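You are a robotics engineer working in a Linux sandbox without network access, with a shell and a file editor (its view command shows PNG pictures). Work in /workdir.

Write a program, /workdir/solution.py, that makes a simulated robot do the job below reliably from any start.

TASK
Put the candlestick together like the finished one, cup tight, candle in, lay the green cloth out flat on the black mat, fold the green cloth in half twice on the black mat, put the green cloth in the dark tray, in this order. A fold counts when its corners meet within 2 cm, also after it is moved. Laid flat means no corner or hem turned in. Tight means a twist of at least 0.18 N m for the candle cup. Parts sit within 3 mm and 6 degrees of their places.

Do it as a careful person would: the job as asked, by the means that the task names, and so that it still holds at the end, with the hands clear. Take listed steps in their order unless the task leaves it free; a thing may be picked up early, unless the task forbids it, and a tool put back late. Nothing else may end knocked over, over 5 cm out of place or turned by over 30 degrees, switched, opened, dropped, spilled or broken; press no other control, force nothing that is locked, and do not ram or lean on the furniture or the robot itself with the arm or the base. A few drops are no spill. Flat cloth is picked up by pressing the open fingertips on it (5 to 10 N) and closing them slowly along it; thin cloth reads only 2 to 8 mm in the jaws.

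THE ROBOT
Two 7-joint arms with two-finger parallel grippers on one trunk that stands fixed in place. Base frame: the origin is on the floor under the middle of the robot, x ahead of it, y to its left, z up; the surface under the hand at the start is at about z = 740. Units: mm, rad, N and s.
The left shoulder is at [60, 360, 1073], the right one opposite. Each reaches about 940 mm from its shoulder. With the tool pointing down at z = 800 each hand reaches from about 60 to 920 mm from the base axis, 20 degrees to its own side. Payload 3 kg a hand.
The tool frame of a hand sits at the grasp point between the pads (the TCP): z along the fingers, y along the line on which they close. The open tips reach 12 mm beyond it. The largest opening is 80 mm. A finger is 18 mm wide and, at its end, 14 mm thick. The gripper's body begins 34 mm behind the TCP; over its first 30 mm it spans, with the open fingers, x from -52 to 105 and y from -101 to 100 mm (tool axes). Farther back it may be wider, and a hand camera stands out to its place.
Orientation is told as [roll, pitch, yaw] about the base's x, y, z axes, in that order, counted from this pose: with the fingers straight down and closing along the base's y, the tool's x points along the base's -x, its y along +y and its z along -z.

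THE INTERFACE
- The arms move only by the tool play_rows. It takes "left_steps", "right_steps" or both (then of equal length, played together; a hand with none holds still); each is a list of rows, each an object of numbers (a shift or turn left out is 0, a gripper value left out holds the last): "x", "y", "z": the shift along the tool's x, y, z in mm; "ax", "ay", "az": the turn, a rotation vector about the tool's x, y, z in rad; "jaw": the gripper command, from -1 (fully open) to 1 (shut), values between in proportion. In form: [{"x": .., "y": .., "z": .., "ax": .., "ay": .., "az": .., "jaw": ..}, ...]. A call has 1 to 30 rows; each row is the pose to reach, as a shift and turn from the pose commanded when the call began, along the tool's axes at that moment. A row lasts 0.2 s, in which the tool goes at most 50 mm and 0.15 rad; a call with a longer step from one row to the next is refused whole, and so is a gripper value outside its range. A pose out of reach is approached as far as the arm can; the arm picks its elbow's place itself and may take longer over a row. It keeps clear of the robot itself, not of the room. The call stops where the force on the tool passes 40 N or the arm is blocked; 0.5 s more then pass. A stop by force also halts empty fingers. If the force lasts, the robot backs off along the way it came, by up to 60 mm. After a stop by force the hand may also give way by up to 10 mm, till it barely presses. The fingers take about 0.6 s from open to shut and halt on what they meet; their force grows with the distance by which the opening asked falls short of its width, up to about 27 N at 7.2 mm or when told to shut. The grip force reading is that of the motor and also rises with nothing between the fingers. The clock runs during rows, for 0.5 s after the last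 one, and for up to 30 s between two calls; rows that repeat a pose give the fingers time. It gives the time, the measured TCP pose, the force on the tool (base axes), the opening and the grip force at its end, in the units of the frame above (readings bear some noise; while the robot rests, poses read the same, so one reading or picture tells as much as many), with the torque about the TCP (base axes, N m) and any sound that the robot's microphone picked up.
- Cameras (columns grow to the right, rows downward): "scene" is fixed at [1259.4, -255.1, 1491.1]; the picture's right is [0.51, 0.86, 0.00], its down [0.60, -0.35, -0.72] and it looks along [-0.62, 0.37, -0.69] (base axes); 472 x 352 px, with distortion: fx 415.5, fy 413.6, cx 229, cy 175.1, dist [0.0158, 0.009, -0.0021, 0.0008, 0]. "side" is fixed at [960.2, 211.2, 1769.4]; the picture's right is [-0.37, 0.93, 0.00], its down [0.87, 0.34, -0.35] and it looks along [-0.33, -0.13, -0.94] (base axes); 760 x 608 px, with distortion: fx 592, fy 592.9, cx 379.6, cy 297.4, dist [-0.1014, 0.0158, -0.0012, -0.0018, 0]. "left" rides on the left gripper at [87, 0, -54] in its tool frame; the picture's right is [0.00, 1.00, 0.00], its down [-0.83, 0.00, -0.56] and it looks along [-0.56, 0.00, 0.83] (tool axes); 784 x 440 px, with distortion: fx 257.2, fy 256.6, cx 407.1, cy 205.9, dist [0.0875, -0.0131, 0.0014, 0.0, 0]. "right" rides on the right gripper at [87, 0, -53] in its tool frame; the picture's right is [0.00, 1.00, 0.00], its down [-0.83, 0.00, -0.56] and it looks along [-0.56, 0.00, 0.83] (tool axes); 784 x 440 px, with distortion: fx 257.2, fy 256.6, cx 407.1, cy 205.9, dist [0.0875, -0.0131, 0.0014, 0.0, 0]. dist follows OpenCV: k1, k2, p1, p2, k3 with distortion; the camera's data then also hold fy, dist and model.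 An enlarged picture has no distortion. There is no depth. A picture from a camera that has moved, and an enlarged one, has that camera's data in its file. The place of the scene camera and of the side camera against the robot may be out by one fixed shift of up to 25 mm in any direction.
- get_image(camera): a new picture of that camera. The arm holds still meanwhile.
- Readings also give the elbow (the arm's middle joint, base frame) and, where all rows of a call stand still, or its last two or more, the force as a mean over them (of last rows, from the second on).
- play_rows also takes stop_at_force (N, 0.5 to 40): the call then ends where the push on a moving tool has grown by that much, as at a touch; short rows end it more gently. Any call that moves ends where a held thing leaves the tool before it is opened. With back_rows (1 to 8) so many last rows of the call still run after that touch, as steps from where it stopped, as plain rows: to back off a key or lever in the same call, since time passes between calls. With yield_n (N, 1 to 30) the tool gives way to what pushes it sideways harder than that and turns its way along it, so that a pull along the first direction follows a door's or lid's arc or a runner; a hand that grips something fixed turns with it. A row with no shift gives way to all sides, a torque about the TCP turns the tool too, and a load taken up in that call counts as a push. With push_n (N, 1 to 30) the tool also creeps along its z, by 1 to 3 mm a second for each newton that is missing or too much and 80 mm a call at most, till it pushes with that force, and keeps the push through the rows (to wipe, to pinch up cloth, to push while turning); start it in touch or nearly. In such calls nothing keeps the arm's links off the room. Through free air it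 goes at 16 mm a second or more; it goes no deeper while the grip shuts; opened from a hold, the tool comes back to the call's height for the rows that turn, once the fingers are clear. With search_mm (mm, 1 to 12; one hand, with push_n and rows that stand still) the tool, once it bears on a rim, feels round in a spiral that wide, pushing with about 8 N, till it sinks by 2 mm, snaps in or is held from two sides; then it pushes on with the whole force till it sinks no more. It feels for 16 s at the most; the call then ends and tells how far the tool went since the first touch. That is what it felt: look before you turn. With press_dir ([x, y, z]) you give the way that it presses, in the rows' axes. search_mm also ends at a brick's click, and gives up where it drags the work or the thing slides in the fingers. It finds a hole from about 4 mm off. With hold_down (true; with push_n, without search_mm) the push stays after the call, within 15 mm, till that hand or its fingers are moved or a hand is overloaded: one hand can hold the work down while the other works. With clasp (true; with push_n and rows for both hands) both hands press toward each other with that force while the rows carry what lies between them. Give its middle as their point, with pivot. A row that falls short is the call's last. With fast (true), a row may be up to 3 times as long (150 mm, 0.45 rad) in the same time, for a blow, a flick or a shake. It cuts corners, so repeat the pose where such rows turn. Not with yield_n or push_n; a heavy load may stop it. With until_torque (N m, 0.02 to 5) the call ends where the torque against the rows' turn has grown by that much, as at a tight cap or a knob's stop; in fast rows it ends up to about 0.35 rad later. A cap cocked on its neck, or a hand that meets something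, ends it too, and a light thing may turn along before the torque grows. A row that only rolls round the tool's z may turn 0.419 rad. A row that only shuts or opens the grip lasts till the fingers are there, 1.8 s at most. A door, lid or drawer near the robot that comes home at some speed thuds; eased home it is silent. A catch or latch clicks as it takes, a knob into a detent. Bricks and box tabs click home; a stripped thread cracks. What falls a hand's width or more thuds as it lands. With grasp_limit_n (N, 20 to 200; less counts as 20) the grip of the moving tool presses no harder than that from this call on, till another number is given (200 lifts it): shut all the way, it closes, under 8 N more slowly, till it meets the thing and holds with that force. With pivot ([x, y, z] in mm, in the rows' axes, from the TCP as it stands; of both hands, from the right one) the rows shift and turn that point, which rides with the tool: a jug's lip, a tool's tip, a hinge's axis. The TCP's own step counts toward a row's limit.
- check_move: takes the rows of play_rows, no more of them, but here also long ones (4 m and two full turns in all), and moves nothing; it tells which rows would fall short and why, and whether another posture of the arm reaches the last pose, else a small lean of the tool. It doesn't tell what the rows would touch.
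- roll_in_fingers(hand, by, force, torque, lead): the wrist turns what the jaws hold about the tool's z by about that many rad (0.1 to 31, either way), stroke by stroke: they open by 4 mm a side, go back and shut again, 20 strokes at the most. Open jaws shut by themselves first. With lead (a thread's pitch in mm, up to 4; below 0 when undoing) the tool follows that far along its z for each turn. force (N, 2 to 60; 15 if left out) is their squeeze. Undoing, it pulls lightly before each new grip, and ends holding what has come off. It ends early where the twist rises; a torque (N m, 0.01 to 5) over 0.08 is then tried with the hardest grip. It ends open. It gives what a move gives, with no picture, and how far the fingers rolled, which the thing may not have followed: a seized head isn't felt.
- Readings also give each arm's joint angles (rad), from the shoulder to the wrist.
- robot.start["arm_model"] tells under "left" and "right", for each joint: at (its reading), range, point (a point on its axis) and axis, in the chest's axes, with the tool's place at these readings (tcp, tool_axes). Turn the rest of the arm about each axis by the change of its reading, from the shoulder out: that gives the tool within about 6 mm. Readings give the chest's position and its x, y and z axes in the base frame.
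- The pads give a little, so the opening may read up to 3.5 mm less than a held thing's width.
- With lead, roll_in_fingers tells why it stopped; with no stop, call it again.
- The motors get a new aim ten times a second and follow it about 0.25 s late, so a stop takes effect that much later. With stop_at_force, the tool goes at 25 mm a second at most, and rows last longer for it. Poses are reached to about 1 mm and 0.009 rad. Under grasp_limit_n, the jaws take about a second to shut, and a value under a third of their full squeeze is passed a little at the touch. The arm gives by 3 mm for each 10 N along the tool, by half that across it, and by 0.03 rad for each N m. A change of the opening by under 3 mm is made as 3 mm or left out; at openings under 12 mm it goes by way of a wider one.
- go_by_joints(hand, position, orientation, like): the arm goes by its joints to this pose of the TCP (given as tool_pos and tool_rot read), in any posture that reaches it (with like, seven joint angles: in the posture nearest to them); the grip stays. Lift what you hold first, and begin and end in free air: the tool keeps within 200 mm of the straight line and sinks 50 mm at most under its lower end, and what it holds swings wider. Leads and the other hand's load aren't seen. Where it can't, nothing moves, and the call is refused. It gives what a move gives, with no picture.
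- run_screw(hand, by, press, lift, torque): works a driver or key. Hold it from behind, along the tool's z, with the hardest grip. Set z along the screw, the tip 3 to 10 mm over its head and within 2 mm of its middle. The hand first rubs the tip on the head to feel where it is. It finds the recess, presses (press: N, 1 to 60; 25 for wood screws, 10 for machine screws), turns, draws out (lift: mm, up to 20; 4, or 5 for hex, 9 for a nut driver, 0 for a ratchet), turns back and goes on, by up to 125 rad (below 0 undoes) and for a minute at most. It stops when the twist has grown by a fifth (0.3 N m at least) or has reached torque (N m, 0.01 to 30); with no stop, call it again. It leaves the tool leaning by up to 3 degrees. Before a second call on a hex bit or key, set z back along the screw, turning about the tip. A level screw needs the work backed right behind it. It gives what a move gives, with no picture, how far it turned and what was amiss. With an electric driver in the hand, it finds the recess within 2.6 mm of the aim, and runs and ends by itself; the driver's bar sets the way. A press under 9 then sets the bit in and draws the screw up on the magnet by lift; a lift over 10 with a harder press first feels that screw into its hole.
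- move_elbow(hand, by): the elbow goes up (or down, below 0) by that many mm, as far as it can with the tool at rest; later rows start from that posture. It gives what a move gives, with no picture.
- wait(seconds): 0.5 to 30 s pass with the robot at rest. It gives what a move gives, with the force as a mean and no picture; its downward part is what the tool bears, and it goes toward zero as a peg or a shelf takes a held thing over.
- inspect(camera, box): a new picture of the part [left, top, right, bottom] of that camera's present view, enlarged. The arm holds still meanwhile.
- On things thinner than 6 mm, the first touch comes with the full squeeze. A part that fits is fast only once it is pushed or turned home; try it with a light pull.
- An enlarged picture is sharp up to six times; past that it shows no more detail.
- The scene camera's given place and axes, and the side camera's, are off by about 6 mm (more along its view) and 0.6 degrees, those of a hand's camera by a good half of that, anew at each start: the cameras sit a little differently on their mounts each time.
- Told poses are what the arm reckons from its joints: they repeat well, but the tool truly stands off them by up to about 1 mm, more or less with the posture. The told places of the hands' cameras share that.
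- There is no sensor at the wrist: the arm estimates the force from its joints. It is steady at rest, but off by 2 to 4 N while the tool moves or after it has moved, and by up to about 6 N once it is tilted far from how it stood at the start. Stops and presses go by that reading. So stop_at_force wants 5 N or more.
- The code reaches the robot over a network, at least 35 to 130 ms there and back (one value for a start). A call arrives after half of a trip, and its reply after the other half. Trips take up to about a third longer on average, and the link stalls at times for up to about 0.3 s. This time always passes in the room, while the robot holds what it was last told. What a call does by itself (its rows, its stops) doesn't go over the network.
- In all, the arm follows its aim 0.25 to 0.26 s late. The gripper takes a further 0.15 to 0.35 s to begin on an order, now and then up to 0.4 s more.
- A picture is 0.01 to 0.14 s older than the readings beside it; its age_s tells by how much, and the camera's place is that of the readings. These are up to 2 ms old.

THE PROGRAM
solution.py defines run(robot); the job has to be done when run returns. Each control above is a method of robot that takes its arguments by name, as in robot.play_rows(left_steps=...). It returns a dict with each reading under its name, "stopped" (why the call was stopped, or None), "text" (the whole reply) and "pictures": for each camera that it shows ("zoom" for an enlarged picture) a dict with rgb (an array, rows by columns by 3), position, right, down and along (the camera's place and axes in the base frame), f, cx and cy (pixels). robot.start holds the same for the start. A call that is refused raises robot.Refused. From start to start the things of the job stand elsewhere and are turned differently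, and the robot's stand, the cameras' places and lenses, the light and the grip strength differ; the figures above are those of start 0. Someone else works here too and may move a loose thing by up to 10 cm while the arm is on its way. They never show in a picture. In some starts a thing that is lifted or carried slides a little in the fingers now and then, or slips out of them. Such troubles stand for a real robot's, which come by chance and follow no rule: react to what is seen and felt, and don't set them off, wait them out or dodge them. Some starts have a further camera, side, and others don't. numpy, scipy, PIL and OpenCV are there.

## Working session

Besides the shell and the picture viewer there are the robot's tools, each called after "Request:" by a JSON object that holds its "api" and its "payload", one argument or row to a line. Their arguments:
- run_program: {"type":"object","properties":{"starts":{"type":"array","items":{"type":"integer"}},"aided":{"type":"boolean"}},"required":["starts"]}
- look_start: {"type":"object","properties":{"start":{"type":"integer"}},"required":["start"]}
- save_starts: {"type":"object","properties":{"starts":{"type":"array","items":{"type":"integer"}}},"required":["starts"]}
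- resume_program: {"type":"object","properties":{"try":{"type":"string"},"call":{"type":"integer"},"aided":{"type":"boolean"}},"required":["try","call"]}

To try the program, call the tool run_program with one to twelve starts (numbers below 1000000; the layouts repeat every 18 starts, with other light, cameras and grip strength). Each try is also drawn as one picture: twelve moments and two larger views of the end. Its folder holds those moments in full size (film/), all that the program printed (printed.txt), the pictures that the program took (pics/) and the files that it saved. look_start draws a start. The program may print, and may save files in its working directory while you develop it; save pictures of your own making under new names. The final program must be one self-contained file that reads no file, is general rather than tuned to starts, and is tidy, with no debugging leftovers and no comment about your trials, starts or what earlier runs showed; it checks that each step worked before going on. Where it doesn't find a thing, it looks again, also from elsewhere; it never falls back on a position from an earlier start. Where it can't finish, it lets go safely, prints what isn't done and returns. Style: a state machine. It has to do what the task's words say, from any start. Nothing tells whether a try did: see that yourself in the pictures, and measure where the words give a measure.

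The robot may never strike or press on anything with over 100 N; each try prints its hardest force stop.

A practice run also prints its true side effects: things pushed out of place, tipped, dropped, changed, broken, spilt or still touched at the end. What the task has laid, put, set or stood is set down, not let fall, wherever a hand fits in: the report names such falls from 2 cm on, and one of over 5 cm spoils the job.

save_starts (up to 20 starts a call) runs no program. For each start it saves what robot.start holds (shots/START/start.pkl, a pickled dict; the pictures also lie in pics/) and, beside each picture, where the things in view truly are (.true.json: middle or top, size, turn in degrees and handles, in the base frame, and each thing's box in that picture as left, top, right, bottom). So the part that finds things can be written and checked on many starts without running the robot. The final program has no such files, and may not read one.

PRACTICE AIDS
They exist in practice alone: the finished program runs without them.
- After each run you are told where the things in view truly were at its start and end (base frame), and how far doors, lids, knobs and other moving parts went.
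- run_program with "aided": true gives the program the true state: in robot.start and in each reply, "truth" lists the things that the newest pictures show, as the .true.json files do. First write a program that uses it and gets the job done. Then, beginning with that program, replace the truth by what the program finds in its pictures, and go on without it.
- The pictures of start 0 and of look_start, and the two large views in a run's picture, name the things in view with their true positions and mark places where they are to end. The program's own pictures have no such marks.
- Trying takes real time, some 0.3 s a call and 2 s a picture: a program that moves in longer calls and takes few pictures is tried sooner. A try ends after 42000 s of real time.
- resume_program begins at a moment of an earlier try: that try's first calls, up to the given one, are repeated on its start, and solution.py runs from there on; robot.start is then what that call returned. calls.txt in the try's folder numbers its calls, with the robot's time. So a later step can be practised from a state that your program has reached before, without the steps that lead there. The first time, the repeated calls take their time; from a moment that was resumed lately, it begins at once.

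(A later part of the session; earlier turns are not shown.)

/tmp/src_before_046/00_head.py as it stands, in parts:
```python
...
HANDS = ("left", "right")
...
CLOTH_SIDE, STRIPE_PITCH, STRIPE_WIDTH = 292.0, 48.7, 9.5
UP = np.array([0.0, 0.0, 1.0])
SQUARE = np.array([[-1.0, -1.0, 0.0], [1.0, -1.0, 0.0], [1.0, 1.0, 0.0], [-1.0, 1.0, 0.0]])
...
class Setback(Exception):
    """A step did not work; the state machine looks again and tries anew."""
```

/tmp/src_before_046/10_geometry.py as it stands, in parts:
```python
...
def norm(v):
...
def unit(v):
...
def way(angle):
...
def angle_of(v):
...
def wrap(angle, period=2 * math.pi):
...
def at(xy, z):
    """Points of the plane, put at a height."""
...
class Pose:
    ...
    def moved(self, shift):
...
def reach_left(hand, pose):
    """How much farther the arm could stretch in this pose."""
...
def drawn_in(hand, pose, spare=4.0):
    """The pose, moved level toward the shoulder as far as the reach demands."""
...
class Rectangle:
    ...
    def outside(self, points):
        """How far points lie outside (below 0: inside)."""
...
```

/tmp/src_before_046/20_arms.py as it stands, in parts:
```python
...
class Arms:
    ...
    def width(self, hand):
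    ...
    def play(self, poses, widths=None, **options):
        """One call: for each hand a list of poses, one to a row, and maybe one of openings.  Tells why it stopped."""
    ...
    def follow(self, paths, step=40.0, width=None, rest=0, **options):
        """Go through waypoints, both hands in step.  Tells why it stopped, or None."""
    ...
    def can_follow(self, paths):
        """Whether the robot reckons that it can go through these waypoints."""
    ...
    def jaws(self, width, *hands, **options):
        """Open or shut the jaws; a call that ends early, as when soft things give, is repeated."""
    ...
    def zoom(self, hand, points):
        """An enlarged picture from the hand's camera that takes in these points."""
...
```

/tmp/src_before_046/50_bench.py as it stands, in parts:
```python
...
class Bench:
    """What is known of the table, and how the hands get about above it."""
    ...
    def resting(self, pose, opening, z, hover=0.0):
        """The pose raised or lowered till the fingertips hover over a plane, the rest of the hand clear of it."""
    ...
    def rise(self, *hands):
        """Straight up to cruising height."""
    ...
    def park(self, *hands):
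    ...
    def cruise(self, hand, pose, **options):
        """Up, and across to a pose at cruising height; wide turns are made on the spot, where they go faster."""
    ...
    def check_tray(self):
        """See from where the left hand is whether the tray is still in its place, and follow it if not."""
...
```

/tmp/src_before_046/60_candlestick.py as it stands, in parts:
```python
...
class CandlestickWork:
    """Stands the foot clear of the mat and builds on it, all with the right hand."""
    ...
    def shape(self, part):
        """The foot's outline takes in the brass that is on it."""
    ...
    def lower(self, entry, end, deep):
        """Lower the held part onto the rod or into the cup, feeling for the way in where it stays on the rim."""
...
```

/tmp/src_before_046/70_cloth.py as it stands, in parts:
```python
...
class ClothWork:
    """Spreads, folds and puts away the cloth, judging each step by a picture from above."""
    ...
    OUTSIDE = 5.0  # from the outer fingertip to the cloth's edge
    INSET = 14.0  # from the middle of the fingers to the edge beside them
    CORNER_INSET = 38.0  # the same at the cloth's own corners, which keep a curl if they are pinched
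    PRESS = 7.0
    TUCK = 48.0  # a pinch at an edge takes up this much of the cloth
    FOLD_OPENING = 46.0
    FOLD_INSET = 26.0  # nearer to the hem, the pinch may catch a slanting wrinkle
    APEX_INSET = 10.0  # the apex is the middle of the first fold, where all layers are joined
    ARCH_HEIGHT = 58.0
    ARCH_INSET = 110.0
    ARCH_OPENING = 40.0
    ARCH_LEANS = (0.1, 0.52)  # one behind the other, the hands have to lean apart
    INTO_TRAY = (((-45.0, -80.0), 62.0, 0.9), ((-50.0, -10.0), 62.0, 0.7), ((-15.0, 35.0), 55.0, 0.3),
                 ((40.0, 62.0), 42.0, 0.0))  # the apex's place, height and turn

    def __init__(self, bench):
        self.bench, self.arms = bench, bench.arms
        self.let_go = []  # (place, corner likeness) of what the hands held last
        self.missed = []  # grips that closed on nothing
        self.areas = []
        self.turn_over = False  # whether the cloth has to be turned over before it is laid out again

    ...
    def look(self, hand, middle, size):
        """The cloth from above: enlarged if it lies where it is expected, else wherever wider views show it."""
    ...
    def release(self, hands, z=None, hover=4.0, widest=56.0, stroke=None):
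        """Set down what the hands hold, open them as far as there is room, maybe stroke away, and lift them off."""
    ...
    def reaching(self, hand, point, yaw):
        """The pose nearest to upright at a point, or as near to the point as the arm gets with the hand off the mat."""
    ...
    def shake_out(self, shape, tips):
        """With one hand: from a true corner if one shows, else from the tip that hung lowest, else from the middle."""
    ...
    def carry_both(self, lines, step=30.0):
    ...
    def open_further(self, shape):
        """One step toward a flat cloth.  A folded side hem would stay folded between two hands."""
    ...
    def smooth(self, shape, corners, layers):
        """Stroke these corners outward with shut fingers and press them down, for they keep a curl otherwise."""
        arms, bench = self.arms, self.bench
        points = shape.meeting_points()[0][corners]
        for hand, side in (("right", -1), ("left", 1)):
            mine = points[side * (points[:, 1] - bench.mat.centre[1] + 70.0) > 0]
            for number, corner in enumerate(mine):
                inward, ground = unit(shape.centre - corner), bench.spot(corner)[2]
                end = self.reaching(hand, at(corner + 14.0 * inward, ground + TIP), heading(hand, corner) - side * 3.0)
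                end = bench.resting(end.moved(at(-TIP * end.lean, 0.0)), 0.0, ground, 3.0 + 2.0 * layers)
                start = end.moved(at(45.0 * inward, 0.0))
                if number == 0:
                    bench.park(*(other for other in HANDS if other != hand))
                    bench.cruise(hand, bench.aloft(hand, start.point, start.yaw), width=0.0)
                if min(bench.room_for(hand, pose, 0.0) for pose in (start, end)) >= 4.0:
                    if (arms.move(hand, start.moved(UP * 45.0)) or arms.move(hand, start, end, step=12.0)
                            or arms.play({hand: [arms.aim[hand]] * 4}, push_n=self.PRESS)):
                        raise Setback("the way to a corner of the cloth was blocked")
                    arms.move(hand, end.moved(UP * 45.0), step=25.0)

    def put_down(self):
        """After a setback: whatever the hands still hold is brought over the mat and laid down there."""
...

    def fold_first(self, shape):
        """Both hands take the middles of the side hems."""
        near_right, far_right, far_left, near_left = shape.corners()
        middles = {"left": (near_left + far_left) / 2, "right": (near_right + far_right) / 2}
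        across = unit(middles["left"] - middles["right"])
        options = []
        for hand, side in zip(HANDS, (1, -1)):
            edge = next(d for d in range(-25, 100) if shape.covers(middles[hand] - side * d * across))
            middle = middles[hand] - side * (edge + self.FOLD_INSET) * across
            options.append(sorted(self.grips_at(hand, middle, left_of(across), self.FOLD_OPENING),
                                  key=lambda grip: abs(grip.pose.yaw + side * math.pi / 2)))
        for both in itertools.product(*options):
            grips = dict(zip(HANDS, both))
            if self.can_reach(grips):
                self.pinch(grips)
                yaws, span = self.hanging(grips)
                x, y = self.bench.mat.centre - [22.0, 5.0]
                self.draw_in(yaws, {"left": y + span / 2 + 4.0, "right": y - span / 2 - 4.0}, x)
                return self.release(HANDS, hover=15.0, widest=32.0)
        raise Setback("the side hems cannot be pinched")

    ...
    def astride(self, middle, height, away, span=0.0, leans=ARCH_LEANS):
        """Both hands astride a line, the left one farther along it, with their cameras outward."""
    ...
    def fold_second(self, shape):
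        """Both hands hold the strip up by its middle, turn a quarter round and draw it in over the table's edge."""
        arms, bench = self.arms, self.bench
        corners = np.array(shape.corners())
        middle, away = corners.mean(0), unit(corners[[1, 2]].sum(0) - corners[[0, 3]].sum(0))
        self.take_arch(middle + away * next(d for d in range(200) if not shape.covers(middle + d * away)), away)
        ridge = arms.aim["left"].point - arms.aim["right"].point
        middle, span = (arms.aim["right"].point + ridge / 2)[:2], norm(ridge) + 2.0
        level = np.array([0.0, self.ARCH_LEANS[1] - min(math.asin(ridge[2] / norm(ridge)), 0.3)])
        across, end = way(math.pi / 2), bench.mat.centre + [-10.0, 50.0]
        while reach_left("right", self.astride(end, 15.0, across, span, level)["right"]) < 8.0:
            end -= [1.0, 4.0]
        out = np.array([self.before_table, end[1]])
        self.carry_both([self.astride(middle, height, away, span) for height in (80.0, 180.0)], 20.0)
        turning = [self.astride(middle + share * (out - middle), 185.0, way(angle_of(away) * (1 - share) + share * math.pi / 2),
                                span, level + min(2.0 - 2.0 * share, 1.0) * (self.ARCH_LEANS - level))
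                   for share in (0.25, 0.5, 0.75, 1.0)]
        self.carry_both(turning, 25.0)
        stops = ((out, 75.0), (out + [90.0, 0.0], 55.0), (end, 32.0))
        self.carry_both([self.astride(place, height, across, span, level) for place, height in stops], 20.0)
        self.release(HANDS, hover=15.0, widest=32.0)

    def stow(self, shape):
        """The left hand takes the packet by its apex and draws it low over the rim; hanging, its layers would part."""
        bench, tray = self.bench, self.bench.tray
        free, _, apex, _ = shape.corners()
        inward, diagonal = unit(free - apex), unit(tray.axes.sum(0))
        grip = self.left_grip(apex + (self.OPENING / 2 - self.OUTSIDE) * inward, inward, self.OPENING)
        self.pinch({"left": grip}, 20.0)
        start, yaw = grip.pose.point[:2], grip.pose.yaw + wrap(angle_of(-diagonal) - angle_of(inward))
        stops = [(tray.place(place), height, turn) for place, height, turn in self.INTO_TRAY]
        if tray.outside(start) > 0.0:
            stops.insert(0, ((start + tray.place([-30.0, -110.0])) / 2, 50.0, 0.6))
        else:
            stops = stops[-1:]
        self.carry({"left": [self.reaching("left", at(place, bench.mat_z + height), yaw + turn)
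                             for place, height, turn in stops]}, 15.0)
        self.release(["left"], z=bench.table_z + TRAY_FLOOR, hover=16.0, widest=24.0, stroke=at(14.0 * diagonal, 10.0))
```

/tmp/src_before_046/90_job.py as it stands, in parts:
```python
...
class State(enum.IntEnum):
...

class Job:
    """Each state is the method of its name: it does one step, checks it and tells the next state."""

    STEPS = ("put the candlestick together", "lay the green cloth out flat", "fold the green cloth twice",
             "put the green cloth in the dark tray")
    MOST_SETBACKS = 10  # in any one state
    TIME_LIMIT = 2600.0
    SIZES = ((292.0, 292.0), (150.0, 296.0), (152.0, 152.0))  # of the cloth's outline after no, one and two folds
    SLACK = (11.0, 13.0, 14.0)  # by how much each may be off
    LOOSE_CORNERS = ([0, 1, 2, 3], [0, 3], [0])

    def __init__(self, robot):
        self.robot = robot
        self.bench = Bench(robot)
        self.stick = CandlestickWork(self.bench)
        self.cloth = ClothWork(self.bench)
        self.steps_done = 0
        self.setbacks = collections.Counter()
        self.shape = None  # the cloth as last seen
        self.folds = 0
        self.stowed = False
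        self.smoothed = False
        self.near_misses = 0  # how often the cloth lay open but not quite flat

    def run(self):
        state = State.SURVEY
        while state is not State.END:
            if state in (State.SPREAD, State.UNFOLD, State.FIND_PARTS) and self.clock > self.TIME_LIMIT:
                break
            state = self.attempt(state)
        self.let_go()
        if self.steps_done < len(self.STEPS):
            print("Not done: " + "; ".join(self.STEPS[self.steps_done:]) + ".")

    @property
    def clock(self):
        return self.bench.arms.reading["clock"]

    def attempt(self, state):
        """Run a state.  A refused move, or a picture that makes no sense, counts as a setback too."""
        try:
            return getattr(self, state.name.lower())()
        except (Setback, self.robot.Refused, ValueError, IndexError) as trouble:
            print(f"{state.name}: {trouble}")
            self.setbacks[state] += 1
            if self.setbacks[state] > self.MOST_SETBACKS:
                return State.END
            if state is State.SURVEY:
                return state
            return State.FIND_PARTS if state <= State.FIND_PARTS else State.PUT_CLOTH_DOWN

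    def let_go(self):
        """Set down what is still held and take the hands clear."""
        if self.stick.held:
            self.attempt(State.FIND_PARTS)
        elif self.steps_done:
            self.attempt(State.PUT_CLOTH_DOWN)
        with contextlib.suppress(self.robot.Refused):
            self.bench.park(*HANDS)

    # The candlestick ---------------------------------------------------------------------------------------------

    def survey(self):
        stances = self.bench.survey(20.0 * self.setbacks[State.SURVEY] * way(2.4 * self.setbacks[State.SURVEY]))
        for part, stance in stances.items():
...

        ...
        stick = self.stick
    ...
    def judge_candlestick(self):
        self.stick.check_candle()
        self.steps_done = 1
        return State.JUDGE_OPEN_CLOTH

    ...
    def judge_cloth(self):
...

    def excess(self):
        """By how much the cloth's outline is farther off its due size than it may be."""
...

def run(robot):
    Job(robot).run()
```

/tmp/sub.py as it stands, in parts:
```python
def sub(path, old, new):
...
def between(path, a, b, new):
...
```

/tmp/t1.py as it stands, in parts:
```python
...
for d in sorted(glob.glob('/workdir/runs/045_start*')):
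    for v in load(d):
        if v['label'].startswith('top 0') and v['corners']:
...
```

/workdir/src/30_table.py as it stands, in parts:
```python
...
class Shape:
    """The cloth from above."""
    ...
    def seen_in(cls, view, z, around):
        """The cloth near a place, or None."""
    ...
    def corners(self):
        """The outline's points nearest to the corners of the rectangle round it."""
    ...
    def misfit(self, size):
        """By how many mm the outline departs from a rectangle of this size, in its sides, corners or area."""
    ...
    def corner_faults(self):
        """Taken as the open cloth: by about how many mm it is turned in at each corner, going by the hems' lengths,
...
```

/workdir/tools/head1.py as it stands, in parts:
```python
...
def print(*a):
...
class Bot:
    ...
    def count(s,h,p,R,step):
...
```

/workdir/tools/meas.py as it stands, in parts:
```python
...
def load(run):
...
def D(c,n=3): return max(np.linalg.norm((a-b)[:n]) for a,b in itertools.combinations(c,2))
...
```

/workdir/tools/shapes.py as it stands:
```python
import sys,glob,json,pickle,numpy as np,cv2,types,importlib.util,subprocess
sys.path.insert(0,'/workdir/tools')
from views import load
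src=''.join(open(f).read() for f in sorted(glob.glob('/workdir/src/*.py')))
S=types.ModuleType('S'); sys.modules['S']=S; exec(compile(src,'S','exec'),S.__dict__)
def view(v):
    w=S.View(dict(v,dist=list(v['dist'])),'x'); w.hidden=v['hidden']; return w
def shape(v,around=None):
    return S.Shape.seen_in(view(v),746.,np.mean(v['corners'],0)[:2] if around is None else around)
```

```bash
cd /workdir && sed -i "s#for v in load(d):#for v in load(d.split('/')[-1]):#" /tmp/t1.py && python /tmp/t1.py
```

```text
48 # 8 m 24 area   9 fault [ 9.  7. 13. 13.] res [ 0. 10. 20. 10.] z [ 1. 11. 13.  1.] 
48 # 9 m 14 area  -0 fault [ 4.  3. 10. 10.] res [ 2.  4.  4. 26.] z [1. 9. 9. 1.] OK
48 #10 m 14 area  -3 fault [ 7. 11.  5.  5.] res [1. 3. 5. 3.] z [ 1. 18. 13.  1.] 
48 #11 m 14 area   0 fault [ 7. 11.  5.  5.] res [2. 6. 2. 0.] z [ 1. 18. 11.  1.] 
48 #12 m 26 area   5 fault [10. 10.  5.  6.] res [23.  3.  2.  5.] z [ 1. 15. 11.  7.] OK
48 #13 m 24 area   2 fault [10. 10.  4.  5.] res [26.  1.  1.  1.] z [ 1. 13. 10.  5.] OK
48 #14 m 15 area  -2 fault [8. 8. 6. 5.] res [11.  5.  4.  4.] z [ 1. 17. 17.  6.] OK
48 #15 m 14 area  -4 fault [7. 7. 4. 3.] res [ 1. 11.  1.  2.] z [ 1. 17.  8.  4.] OK
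49 #18 m 21 area   1 fault [13. 20. 10. 10.] res [ 4.  8.  5. 22.] z [10.  1.  5.  7.] 
49 #19 m 14 area  -6 fault [ 3. 13.  4.  3.] res [ 4.  4.  4. 12.] z [ 2.  1.  4. 12.] 
50 # 4 m 14 area   4 fault [13.  8.  9. 10.] res [14.  1.  1.  1.] z [1. 4. 1. 5.] 
50 # 5 m 28 area  -4 fault [24. 26.  6.  4.] res [ 2. 39.  1.  2.] z [ 4. 31. 11.  7.] 
50 # 6 m  6 area  -8 fault [2. 4. 4. 3.] res [ 2. 11.  2.  1.] z [ 3. 24. 10.  7.] OK
50 #13 m 15 area   3 fault [5. 6. 6. 9.] res [12.  6.  7.  2.] z [ 8. 15. 21.  1.] OK
50 #14 m 14 area   0 fault [6. 1. 5. 7.] res [ 3.  1.  3. 10.] z [ 6. 12. 11.  1.] OK
50 #15 m  5 area  -8 fault [3. 4. 4. 3.] res [1. 7. 1. 1.] z [3. 5. 9. 1.] OK
50 #16 m 18 area  -0 fault [14. 14.  4.  3.] res [22.  4.  2.  3.] z [1. 3. 8. 1.] 
50 #17 m 17 area  -1 fault [12. 12.  5.  4.] res [23.  2.  2.  1.] z [1. 2. 8. 1.] 
50 #18 m 13 area  -7 fault [ 4.  4. 12.  6.] res [ 4.  4. 17.  1.] z [ 7. 15. 27.  1.] 
50 #19 m  7 area  -8 fault [3. 3. 4. 6.] res [3. 3. 6. 1.] z [ 7. 14. 17.  1.] OK
51 # 4 m 11 area   2 fault [7. 7. 3. 2.] res [ 4. 12.  3.  2.] z [14. 17. 10.  1.] OK
51 # 5 m 11 area   1 fault [5. 7. 9. 3.] res [ 3. 12.  1.  1.] z [12. 17.  2.  1.] OK
51 #15 m 24 area  17 fault [17. 35. 35. 24.] res [13. 10. 61. 22.] z [8. 9. 3. 1.] 
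51 #16 m 28 area  16 fault [17. 30. 30. 27.] res [13.  9. 60. 22.] z [ 7. 10.  3.  1.] 
51 #17 m 33 area  11 fault [19. 16. 23. 31.] res [ 3. 14. 15. 54.] z [ 1. 17. 23. 20.] 
52 # 6 m 27 area  13 fault [13. 13. 28. 28.] res [10.  6. 55.  4.] z [1. 1. 1. 3.] 
52 # 7 m 37 area   1 fault [10. 18. 34. 22.] res [ 2.  2. 53.  0.] z [12.  1.  1.  3.] 
52 # 8 m 34 area  -6 fault [ 4. 10. 28. 32.] res [ 4.  2.  2. 48.] z [11.  5. 16. 20.] 
52 # 9 m 16 area  -5 fault [ 4. 11. 15. 13.] res [ 2.  2. 16.  1.] z [ 8. 12.  1.  1.] 
52 #10 m 10 area  -8 fault [ 4.  8. 10.  3.] res [ 3.  2. 10.  2.] z [ 6. 12.  1.  1.] OK
53 # 4 m 18 area   4 fault [15. 15. 11. 14.] res [15.  1.  4.  3.] z [1. 8. 4. 2.] 
53 # 5 m  6 area  -4 fault [7. 7. 6. 4.] res [5. 1. 4. 7.] z [1. 7. 3. 1.] OK
53 #13 m 21 area   2 fault [13. 13. 10.  5.] res [ 2. 13.  3.  3.] z [ 1.  1. 11.  1.] 
53 #14 m 11 area  -1 fault [7. 7. 6. 2.] res [2. 7. 2. 3.] z [ 1.  1. 11.  1.] OK
54 # 4 m 30 area  18 fault [12. 22. 22. 12.] res [ 8.  2. 24.  6.] z [ 2.  3. 12.  1.] 
54 # 5 m 15 area   4 fault [ 3. 16. 16.  3.] res [ 2.  3. 21.  2.] z [1. 3. 9. 1.] 
54 # 6 m 11 area  -1 fault [10. 14.  6.  8.] res [ 3. 32.  2.  4.] z [ 3. 28. 13.  1.] 
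54 # 7 m  6 area  -4 fault [4. 2. 6. 4.] res [ 2. 13.  2.  2.] z [ 4. 20. 13.  1.] OK
54 #16 m 54 area  22 fault [44. 44. 40. 15.] res [  9. 112.  11.   6.] z [ 4. 14.  3. 13.] 
54 #17 m 16 area  12 fault [ 9. 14. 14. 15.] res [ 8. 12. 16. 23.] z [ 8.  1.  4. 15.] 
54 #18 m 16 area  -4 fault [ 3.  9. 11. 15.] res [ 2.  5.  3. 22.] z [ 6.  1.  1. 15.] 
55 # 4 m 14 area  10 fault [ 8.  8. 14. 14.] res [ 5. 20.  6.  8.] z [ 1. 22.  6.  1.] 
55 # 5 m 10 area   9 fault [ 8.  8. 12. 12.] res [ 5.  7.  5. 20.] z [ 1. 15.  5.  1.] 
55 #12 m 11 area   9 fault [7. 5. 5. 7.] res [1. 9. 1. 2.] z [ 1. 11. 12.  2.] OK
55 #13 m  9 area   8 fault [6. 6. 6. 6.] res [ 1. 11.  1.  2.] z [ 1. 11. 10.  2.] OK
56 # 3 m  6 area  -4 fault [1. 5. 4. 2.] res [2. 6. 1. 2.] z [ 8. 15.  1.  1.] OK
56 #11 m 12 area  -2 fault [ 4. 13. 10.  8.] res [ 2.  2. 17.  1.] z [4. 8. 1. 1.] 
56 #12 m 10 area   2 fault [4. 4. 9. 9.] res [ 3.  4.  1. 13.] z [ 5. 15.  1. 11.] OK
56 #13 m  7 area   2 fault [ 3.  4. 10. 10.] res [ 2.  4.  2. 10.] z [ 4. 14.  1. 11.] OK
57 # 4 m 23 area  12 fault [20. 20. 13. 13.] res [17.  1.  4.  4.] z [1. 1. 1. 3.] 
57 # 5 m 20 area   5 fault [ 8.  8.  7. 10.] res [6. 2. 1. 1.] z [1. 1. 1. 4.] OK
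57 # 8 m 19 area   2 fault [13. 13.  9.  9.] res [16.  0.  6.  5.] z [ 1. 16. 16.  4.] 
57 # 9 m 15 area  -2 fault [10. 10.  2.  3.] res [11.  1.  1.  2.] z [ 1. 16. 11.  2.] OK
57 #10 m 18 area  11 fault [11. 11. 13. 13.] res [ 6.  5.  1. 11.] z [ 1. 15. 11.  2.] 
57 #11 m 19 area   7 fault [10. 10.  8. 13.] res [1. 9. 3. 2.] z [ 1. 14. 11.  2.] 
57 #13 m 23 area  14 fault [17. 17. 14. 14.] res [ 9.  9.  1. 24.] z [ 2. 19. 10.  1.] 
57 #14 m 19 area  12 fault [17. 17. 14. 14.] res [ 7. 26.  7.  5.] z [ 1. 19.  5.  1.] 
57 #15 m 20 area   7 fault [12. 12.  7.  7.] res [13.  4.  3.  2.] z [ 1. 16.  9.  2.] 
57 #16 m  9 area   5 fault [ 7.  7. 10. 10.] res [2. 7. 4. 3.] z [ 1. 15.  9.  8.] OK
57 #17 m  8 area   1 fault [5. 5. 2. 3.] res [1. 6. 1. 2.] z [ 1. 15.  6.  4.] OK
58 # 6 m 17 area   8 fault [ 4. 18. 18.  6.] res [ 4.  4. 33.  7.] z [ 1.  1.  1. 18.] 
58 # 7 m 16 area   5 fault [ 4. 16. 16.  4.] res [ 3.  2. 29.  5.] z [ 1.  1.  1. 13.] 
58 # 8 m  5 area  -6 fault [3. 4. 4. 2.] res [1. 5. 0. 0.] z [ 1. 15.  1. 15.] OK
59 # 3 m 12 area   1 fault [9. 9. 6. 6.] res [7. 1. 2. 1.] z [ 1. -1.  2.  1.] OK
59 # 4 m  7 area  -6 fault [2. 6. 5. 2.] res [6. 1. 2. 3.] z [15. 11. 13.  1.] OK
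59 #11 m 18 area   6 fault [ 9. 17. 17.  8.] res [ 2.  6. 16.  5.] z [1. 1. 4. 6.] 
59 #12 m 15 area   3 fault [ 4. 15. 15.  5.] res [ 2.  3. 15.  3.] z [1. 1. 3. 5.] 
59 #13 m 15 area  10 fault [16. 16.  9.  9.] res [ 5. 12.  8.  4.] z [1. 1. 7. 1.] 
59 #14 m 14 area   4 fault [16. 16.  7.  2.] res [27.  4.  5.  2.] z [1. 1. 6. 1.] 
59 #15 m 15 area   2 fault [10. 10.  3.  7.] res [11.  4.  2.  3.] z [11. 14. 14.  4.] OK
59 #16 m 23 area   7 fault [ 8.  8. 13. 13.] res [15.  6. 10. 21.] z [25. 14. 14.  1.] 
59 #17 m 21 area   4 fault [ 4.  4. 11. 11.] res [ 9.  3.  6. 24.] z [19. 14. 13.  1.] 
```

```bash
cd /workdir && python - <<'E'
exec(open('/workdir/tools/sub.py').read())
p='src/70_cloth.py'
sub(p,"ARCH_HEIGHT = 58.0","ARCH_HEIGHT = 55.0")
sub(p,"ARCH_OPENING = 40.0","ARCH_OPENING = 37.0")
sub(p,'''    ARCH_LEANS = (0.1, 0.52)  # one behind the other, the hands have to lean apart
''','''    ARCH_LEANS = (0.1, 0.52)  # one behind the other, the hands have to lean apart
    LETTING_GO = ((12, 0), (12, 5), (18, 8), (24, 11), (30, 14), (36, 17), (36, 20), (36, 22))  # opening and way ahead
''')
sub(p,'''    def fold_first(self, shape):
''','''    def lay_ridge(self):
        """Let go of a fold.  The hands go on while they open, so that its ridge falls ahead and not back."""
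        arms, bench = self.arms, self.bench
        widths, aheads = zip(*self.LETTING_GO)
        ends = {hand: bench.resting(arms.aim[hand], widths[-1], bench.mat_z, 15.0) for hand in HANDS}
        arms.follow({hand: [end] for hand, end in ends.items()}, step=12.0)
        arms.play({hand: [end.moved([ahead, 0.0, 0.0]) for ahead in aheads] for hand, end in ends.items()},
                  dict.fromkeys(HANDS, widths))
        if min(arms.width(hand) for hand in HANDS) < widths[-1] - 8.0:
            arms.jaws(widths[-1], *HANDS)
        arms.follow({hand: [drawn_in(hand, end.moved([aheads[-1] + 6.0, 0.0, up])) for up in (15.0, 55.0)]
                     for hand, end in ends.items()}, step=15.0)
        bench.rise(*HANDS)

    def fold_first(self, shape):
''')
sub(p,'''self.bench.mat.centre - [22.0, 5.0]''','''self.bench.mat.centre - [34.0, 5.0]''')
sub(p,'''                return self.release(HANDS, hover=15.0, widest=32.0)
        raise Setback("the side hems''','''                return self.lay_ridge()
        raise Setback("the side hems''')
between(p,'''        level = np.array([0.0, self.ARCH_LEANS[1]''','''    def stow(self, shape):''','''        level = np.array([0.04, 0.04 + self.ARCH_LEANS[1] - min(math.asin(ridge[2] / norm(ridge)), 0.3)])
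        across, end = way(math.pi / 2), bench.mat.centre + [-24.0, 50.0]
        while reach_left("right", self.astride(end + [26.0, 0.0], 15.0, across, span, level)["right"]) < 6.0:
            end -= [0.0, 4.0]
        out = np.array([self.before_table, end[1]])
        self.carry_both([self.astride(middle, height, away, span) for height in (80.0, 180.0)], 20.0)
        turning = [self.astride(middle + share * (out - middle), 185.0, way(angle_of(away) * (1 - share) + share * math.pi / 2),
                                span, level + min(2.0 - 2.0 * share, 1.0) * (self.ARCH_LEANS - level))
                   for share in (0.25, 0.5, 0.75, 1.0)]
        self.carry_both(turning, 25.0)
        stops = ((out, 75.0), (out + [90.0, 0.0], 55.0), (end, 32.0), (end + [24.0, 0.0], 30.0))
        for apart in (0.0, 0.1, 0.2):
            lines = [self.astride(place, height, across, span, level + apart) for place, height in stops]
            if arms.can_follow({hand: [poses[hand] for poses in lines] for hand in HANDS}):
                break
        self.carry_both(lines[:-1], 20.0)
        self.lay_ridge()

    def standing_up(self, shape):
        """By how many mm the packet's free corner reaches farther out in a slanting view than it does from above:
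        a layer that stands up there shows beyond the others."""
        bench, (free, _, apex, _) = self.bench, shape.corners()
        outward = unit(free - apex)
        yaw = wrap(angle_of(outward) + math.pi / 2) - math.pi / 2
        pose = self.reaching("left", at(free - 143.0 * outward, bench.mat_z + 176.0), yaw)
        bench.cruise("left", pose, width=80.0)
        view = self.arms.zoom("left", at(free, bench.mat_z) + 70.0 * SQUARE)
        slanting = Shape.seen_in(view, bench.mat_z + 4.0, free)
        return 0.0 if slanting is None else (slanting.outline @ outward).max() - (shape.outline @ outward).max()

''')
E
sed -n '/def fold_second/,/def stow/p' src/70_cloth.py; cat tools/sub.py
```

```text
    def fold_second(self, shape):
        """Both hands hold the strip up by its middle, turn a quarter round and draw it in over the table's edge."""
        arms, bench = self.arms, self.bench
        corners = np.array(shape.corners())
        middle, away = corners.mean(0), unit(corners[[1, 2]].sum(0) - corners[[0, 3]].sum(0))
        self.take_arch(middle + away * next(d for d in range(200) if not shape.covers(middle + d * away)), away)
        ridge = arms.aim["left"].point - arms.aim["right"].point
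        middle, span = (arms.aim["right"].point + ridge / 2)[:2], norm(ridge) + 2.0
        level = np.array([0.04, 0.04 + self.ARCH_LEANS[1] - min(math.asin(ridge[2] / norm(ridge)), 0.3)])
        across, end = way(math.pi / 2), bench.mat.centre + [-24.0, 50.0]
        while reach_left("right", self.astride(end + [26.0, 0.0], 15.0, across, span, level)["right"]) < 6.0:
            end -= [0.0, 4.0]
        out = np.array([self.before_table, end[1]])
        self.carry_both([self.astride(middle, height, away, span) for height in (80.0, 180.0)], 20.0)
        turning = [self.astride(middle + share * (out - middle), 185.0, way(angle_of(away) * (1 - share) + share * math.pi / 2),
                                span, level + min(2.0 - 2.0 * share, 1.0) * (self.ARCH_LEANS - level))
                   for share in (0.25, 0.5, 0.75, 1.0)]
        self.carry_both(turning, 25.0)
        stops = ((out, 75.0), (out + [90.0, 0.0], 55.0), (end, 32.0), (end + [24.0, 0.0], 30.0))
        for apart in (0.0, 0.1, 0.2):
            lines = [self.astride(place, height, across, span, level + apart) for place, height in stops]
            if arms.can_follow({hand: [poses[hand] for poses in lines] for hand in HANDS}):
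                break
        self.carry_both(lines[:-1], 20.0)
        self.lay_ridge()

    def standing_up(self, shape):
        """By how many mm the packet's free corner reaches farther out in a slanting view than it does from above:
        a layer that stands up there shows beyond the others."""
        bench, (free, _, apex, _) = self.bench, shape.corners()
        outward = unit(free - apex)
        yaw = wrap(angle_of(outward) + math.pi / 2) - math.pi / 2
        pose = self.reaching("left", at(free - 143.0 * outward, bench.mat_z + 176.0), yaw)
        bench.cruise("left", pose, width=80.0)
        view = self.arms.zoom("left", at(free, bench.mat_z) + 70.0 * SQUARE)
        slanting = Shape.seen_in(view, bench.mat_z + 4.0, free)
        return 0.0 if slanting is None else (slanting.outline @ outward).max() - (shape.outline @ outward).max()

    def stow(self, shape):
def sub(path, old, new):
    s=open(path).read(); assert s.count(old)==1, (path, s.count(old), old[:70])
    open(path,'w').write(s.replace(old,new))
def between(path, a, b, new):
    s=open(path).read(); i=s.index(a); j=s.index(b,i) if b else len(s)
    open(path,'w').write(s[:i]+new+s[j:])
```

```bash
cd /workdir && cat > /tmp/t2.py <<'E'
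import sys,json,numpy as np
sys.path.insert(0,'tools')
from meas import load,D
np.set_printoptions(suppress=True,precision=0,linewidth=200)
for run in ('045','029','028'):
  for k,ev in load(run).items():
    for m in ev:
        if not isinstance(m,str) and m['folds']==2 and m['corners'] and m['misfit']<17:
            c=np.array(m['corners']); P=np.array(m['pts']); u=P[0]-P[2]; u/=np.linalg.norm(u); v=np.array([-u[1],u[0]])
            a=(c[:,:2]-P[0])@u; b=(c[:,:2]-P[0])@v; z=c[:,2]-(742 if m['label']!='stow' else 745)
            print(run,k,m['label'][-6:],m['misfit'],'D',round(D(c)),'out',a,'side',b,'z',z,'e45',round((a+z-4).max()-a.max()),'e30',round((a+1.7*(z-4)).max()-a.max()))
E
python /tmp/t2.py
```

```text
045 51 second 16.0 D 24 out [-18. -12. -13. -14.] side [16. -5. -7.  8.] z [ 1.  3.  4. 11.] e45 5 e30 9
045 52 second 5.3 D 13 out [-9. -9. -2. -4.] side [-1.  6.  1. -2.] z [ 3.  1. 11. 10.] e45 7 e30 12
045 52 stow 5.0 D 13 out [-8. -8. -7. -5.] side [-1.  8.  0. -1.] z [ 4.  3. 13. 12.] e45 8 e30 14
045 53 second 7.2 D 21 out [ -7. -15.  -5. -10.] side [ 0. 15. -1. -6.] z [2. 1. 8. 1.] e45 4 e30 7
045 53 stow 16.7 D 22 out [-10. -16. -14. -15.] side [ -3.  11.  -6. -10.] z [ 2.  2. 10.  2.] e45 2 e30 7
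045 53 second 9.2 D 13 out [-11.  -6.  -5.  -8.] side [ 5.  5. -6. -5.] z [1. 3. 3. 6.] e45 -1 e30 0
045 53 stow 10.7 D 13 out [-10.  -6.  -9. -12.] side [  3.   1. -10.  -8.] z [1. 3. 3. 6.] e45 -1 e30 -2
045 55 second 7.4 D 14 out [-2. -4. -6. -7.] side [-4.  5.  7.  1.] z [ 8.  1.  1. 12.] e45 4 e30 8
045 55 stow 6.0 D 15 out [ -3.  -4.  -5. -10.] side [-7.  2.  5. -1.] z [ 8.  1.  1. 13.] e45 4 e30 8
045 56 second 4.7 D 12 out [-7. -4. -2. -3.] side [ 8.  4. -2. -0.] z [1. 3. 5. 7.] e45 3 e30 5
045 56 stow 7.4 D 9 out [-6. -3. -4. -6.] side [ 5. -1. -4. -1.] z [1. 3. 5. 7.] e45 0 e30 2
045 58 second 6.8 D 21 out [-4. -2. -2. -8.] side [-2. -6. -3.  6.] z [20.  8.  2.  1.] e45 14 e30 26
045 58 stow 7.5 D 22 out [-11.  -6.  -5.  -8.] side [ 2. -3.  2. 10.] z [21. 11.  4.  1.] e45 12 e30 24
029 36 second 14.9 D 47 out [-15. -48. -11.  -9.] side [  1. -18.  -6.   8.] z [5. 1. 9. 5.] e45 3 e30 7
029 36 stow 12.9 D 22 out [-12. -17. -19. -13.] side [  3.  -9. -13.   8.] z [ 9.  1. 13. 15.] e45 11 e30 18
029 42 second 10.1 D 95 out [-19. -95. -22.  -6.] side [ 11. -37.  14.  -2.] z [ 5.  2. 12.  1.] e45 -3 e30 -2
029 42 stow 13.4 D 30 out [-14. -39. -26.  -9.] side [ 6. -5. 12. -4.] z [ 3.  1. 19.  1.] e45 -2 e30 8
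```

```bash
cd /workdir && python - <<'E'
exec(open('/workdir/tools/sub.py').read())
p='src/90_job.py'
between(p,'class Job:','    # The candlestick ---','''class Job:
    """Each state is the method of its name: it does one step, checks it and tells the next state."""

    STEPS = BUILT, FLAT, FOLDED, STOWED = ("put the candlestick together", "lay the green cloth out flat",
                                           "fold the green cloth twice", "put the green cloth in the dark tray")
    MOST_SETBACKS = 8  # of any one state, in a row
    MOST_FOLDS = 4  # tried on the cloth before it is laid out anew
    PATIENCE = 2500.0  # after so many seconds the cloth is put away as well as it comes
    TIME_LIMIT = 3100.0
    SIZES = ((292.0, 292.0), (150.0, 296.0), (152.0, 152.0))  # of the cloth's outline after no, one and two folds
    SLACK = (9.0, 13.0, 12.0)  # by how much each may be off
    ROUGHLY = 31.0  # so far off, it still is of that shape
    STANDING_UP = 11.0  # the most that a layer of the packet may show

    def __init__(self, robot):
        self.robot = robot
        self.bench = Bench(robot)
        self.stick = CandlestickWork(self.bench)
        self.cloth = ClothWork(self.bench)
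        self.done = dict.fromkeys(self.STEPS, False)
        self.setbacks = collections.Counter()
        self.shape = None  # the cloth as last seen
        self.folds = 0
        self.folds_tried = 0
        self.strip_good = False
        self.stowed = False
        self.curled = []  # the corners that want smoothing
        self.smoothed = False
        self.near_misses = 0  # how often the cloth lay open but not quite flat

    def run(self):
        state = State.SURVEY
        while state is not State.END and self.clock < self.TIME_LIMIT:
            state = self.attempt(state)
        self.let_go()
        if not all(self.done.values()):
            print("Not done as asked: " + "; ".join(step for step in self.STEPS if not self.done[step]) + ".")

    @property
    def clock(self):
        return self.bench.arms.reading["clock"]

    def attempt(self, state):
        """Run a state.  A refused move, or a picture that makes no sense, counts as a setback too."""
        try:
            following = getattr(self, state.name.lower())()
        except (Setback, self.robot.Refused, ValueError, IndexError) as trouble:
            print(f"{state.name}: {trouble}")
            self.setbacks[state] += 1
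            if self.setbacks[state] > self.MOST_SETBACKS:
                return State.END
            if state is State.SURVEY:
                return state
            return State.FIND_PARTS if state <= State.FIND_PARTS else State.PUT_CLOTH_DOWN
        self.setbacks[state] = 0
        return following

    def let_go(self):
        """Set down what is still held and take the hands clear."""
        if self.stick.held:
            self.attempt(State.FIND_PARTS)
        elif self.done[self.BUILT]:
            self.attempt(State.PUT_CLOTH_DOWN)
        with contextlib.suppress(self.robot.Refused):
            self.bench.park(*HANDS)

''')
sub(p,"        self.steps_done = 1\n        return State.JUDGE_OPEN_CLOTH","        self.done[self.BUILT] = True\n        return State.JUDGE_OPEN_CLOTH")
between(p,'    def excess(self):','def run(robot):','''    def misfit(self):
        return self.shape.misfit(self.SIZES[self.folds])

    def lies_on(self, ground, margin):
        return ground.outside(self.shape.outline).max() < margin

    def in_shape_on_mat(self):
        return self.misfit() < self.ROUGHLY and self.lies_on(self.bench.mat, 2.0)

    def fold_came_about(self):
        """Whether the cloth has the area that it should after the last fold; if not, that fold does not count."""
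        if self.shape.area < 1.6 * math.prod(self.SIZES[self.folds]):
            return True
        self.folds -= 1
        return False

    @property
    def patient(self):
        return self.clock < self.PATIENCE

    def judge_open_cloth(self):
        self.shape = self.cloth.look("right", self.bench.mat.centre, 430.0)
        if not self.in_shape_on_mat() or self.folds_tried >= self.MOST_FOLDS:
            return State.SPREAD
        faults = self.shape.corner_faults()
        self.curled = np.flatnonzero(faults > self.SLACK[0] - 1.0)
        if len(self.curled) and not self.smoothed:
            return State.SMOOTH
        fault = max(faults.max(), 400.0 * (1.0 - self.shape.area / CLOTH_SIDE ** 2))
        self.done[self.FLAT] = fault < self.SLACK[0] + min(self.near_misses, 4)
        if self.done[self.FLAT] or not self.patient:
            return State.FOLD_FIRST
        self.near_misses += 1
        return State.SPREAD

    def spread(self):
        self.smoothed, self.folds_tried = False, 0
        self.cloth.open_further(self.shape)
        return State.JUDGE_OPEN_CLOTH

    def smooth(self):
        self.smoothed = True
        self.cloth.smooth(self.shape, self.curled, 2 ** self.folds)
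        return self.judge_cloth()

    def fold(self, work):
        self.folds, self.folds_tried, self.smoothed = self.folds + 1, self.folds_tried + 1, False
        work(self.shape)
        return self.judge_cloth()

    def fold_first(self):
        return self.fold(self.cloth.fold_first)

    def judge_strip(self):
        self.shape = self.cloth.look("left", self.bench.mat.centre + [-65.0, 0.0], 360.0)
        if not self.fold_came_about():
            return State.JUDGE_OPEN_CLOTH
        self.strip_good = self.misfit() < self.SLACK[1]
        if self.in_shape_on_mat() and self.folds_tried < self.MOST_FOLDS and (self.strip_good or not self.patient):
            return State.FOLD_SECOND
        return State.UNFOLD

    def fold_second(self):
        return self.fold(self.cloth.fold_second)

    def judge_packet(self):
        bench = self.bench
        self.shape = self.cloth.look("left", bench.tray.centre if self.stowed else bench.mat.centre + [-60.0, 15.0], 290.0)
        if not self.stowed and not self.fold_came_about():
            return State.JUDGE_STRIP
        in_tray = self.lies_on(bench.tray, -6.0)
        good = self.strip_good and self.misfit() < self.SLACK[2]
        if good and not self.stowed and self.cloth.standing_up(self.shape) > self.STANDING_UP:
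            if not self.smoothed:
                self.curled = [0]
                return State.SMOOTH
            good = False
        self.done[self.FOLDED], self.done[self.STOWED] = good, in_tray
        if self.patient and not good:
            return State.UNFOLD
        return State.END if in_tray else State.STOW

    def stow(self):
        self.bench.check_tray()
        self.cloth.stow(self.shape)
        self.stowed = True
        return State.JUDGE_PACKET

    def unfold(self):
        self.done.update(dict.fromkeys(self.STEPS[1:], False))
        self.folds, self.folds_tried, self.stowed, self.smoothed = 0, 0, False, False
        self.cloth.shake_out(self.shape, [])
        return State.JUDGE_OPEN_CLOTH

    def put_cloth_down(self):
        self.cloth.put_down()
        return self.judge_cloth()


''')
p='src/70_cloth.py'
sub(p,'''        """Stroke these corners outward with shut fingers and press them down, for they keep a curl otherwise."""''',
'''        """Press these corners down with shut fingers; a single layer is stroked outward first."""''')
sub(p,"start = end.moved(at(45.0 * inward, 0.0))","start = end.moved(at(45.0 * inward, 0.0) if layers == 1 else 20.0 * UP)")
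E
grep -n "steps_done" -r src dev tools/*.py | cut -c1-140; cat tools/dry_job.py
```

```text
dev/cloth4.py:13:        clear_foot(b,spy,np.array(spy.truth['candlestick foot']['centre'][:2])); job.steps_done=1
dev/cloth4.py:28:        if new is State.END and job.steps_done==4:
dev/cloth4.py:32:    job.attempt=again; job.let_go=lambda:None; job.steps_done=1
dev/full.py:27:        if new is State.END and job.steps_done==4:
tools/dry_job.py:34:        job.survey(); job.steps_done=1; r.clothy=True; r.at={p:b+[0,-900,0] for p,b in r.at.items()}; job.bench.standing
tools/dry_job.py:37:    print(k,job.steps_done,'sim',round(r.t),'calls',r.n,'cpu',round(time.process_time()-t),'site',r.at[FOOT][:2],[round(
# whole job on the stand-in; the cloth is a drawn rectangle that jumps from step to step
exec(open('/workdir/tools/fake3.py').read())
for d in 'lib dbg stick1 full cloth4 cloth5'.split(): exec(open(f'/workdir/dev/{d}.py').read())
import time
class Fake4(Fake3):
    clothy=False; V=0
    def put(s,x,y,a,b,t=0.03): s.rect=Rectangle(np.array([x,y+s.dy],float),np.array([a,b],float),t)
    def play_rows(s,**k):
        if not s.clothy: r=super().play_rows(**k)
        else:
            s.held=2.5; r=Fake.play_rows(s,**k); b=s.job.bench
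            for h in HANDS:
                if h+'_steps' in k:
                    P=s.P[h]; w=r[h+'_width']; z=hand_points(P,w)[:,2].min()-742; room=b.room_for(h,P,w)
                    if s.V or z<-1 or room<4: print('  ',h[0],P.point.round(),round(P.yaw,2),P.lean,'w',round(w),'low',round(z),'room',round(room))
        r['clock']=round(s.t,1); return r
    def render(s,h,box=None):
        c=super().render(h,box); v=View(c,h); im=c['rgb']; yy,xx=np.mgrid[:440,:784]; G=v.on_plane(np.c_[xx.ravel(),yy.ravel()],746.).reshape(440,784,3)
        m=s.rect.outside(G)<0; im[m]=(60,150,100); im[m&((s.rect.local(G)[...,0]+s.rect.size[0]/2)%48.7<9.5)]=(215,215,210); return c
for k in map(int,sys.argv[2:]):
    if os.path.exists('log.txt'): os.remove('log.txt')
    rng=np.random.default_rng(k); drops={} if k<18 else {p:rng.choice(p.falls) for p in rng.choice(np.array(PARTS[1:],object),2,replace=False)}
    r=Fake4(k%18,drops=drops,seed=k); r.V=int(sys.argv[1])>1; r.put(760,120,120,140,0.5); t=time.process_time()
    spy,job=watched(r); r.job=job; w=job.cloth; w.stretch=lambda *a:262.; seq=iter([(750,90,190,200,.3),(745,80,292,292)]*9); bad=[1]
    if os.environ.get('INS'): instrument(spy,job)
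    def after(name,then):
        f=getattr(w,name)
        def g(*a): r.clothy=True; print('CLOTH',name,round(r.t)); f(*a); then()
        setattr(w,name,g)
    after('open_further',lambda: r.put(*next(seq))); after('fold_first',lambda: r.put(686,85,150,296)); after('smooth',lambda:0)
    after("fold_second",lambda: r.put(700,130-(r.dy>50)*80,152,152)); after('stow',lambda: r.put(755,392,*((170,175) if bad and bad.pop() else (152,152))))
    sh=w.shake_out; w.shake_out=lambda s,tips:(sh(s,tips),tips or r.put(760,120,150,170,0.5))
    if int(sys.argv[1]):
        job.survey(); job.steps_done=1; r.clothy=True; r.at={p:b+[0,-900,0] for p,b in r.at.items()}; job.bench.standing={'foot':[(np.array([610,-390+r.dy]),46,26),(np.array([610,-390+r.dy]),27,246)]}
        job.survey=lambda:State.JUDGE_OPEN_CLOTH
    job.run(); os.rename('log.txt',f'log{k}.txt')
    print(k,job.steps_done,'sim',round(r.t),'calls',r.n,'cpu',round(time.process_time()-t),'site',r.at[FOOT][:2],[round(b[2]-740) for b in r.at.values()],{a:round(b) for a,b in r.worst.items() if b<12},flush=True)
```

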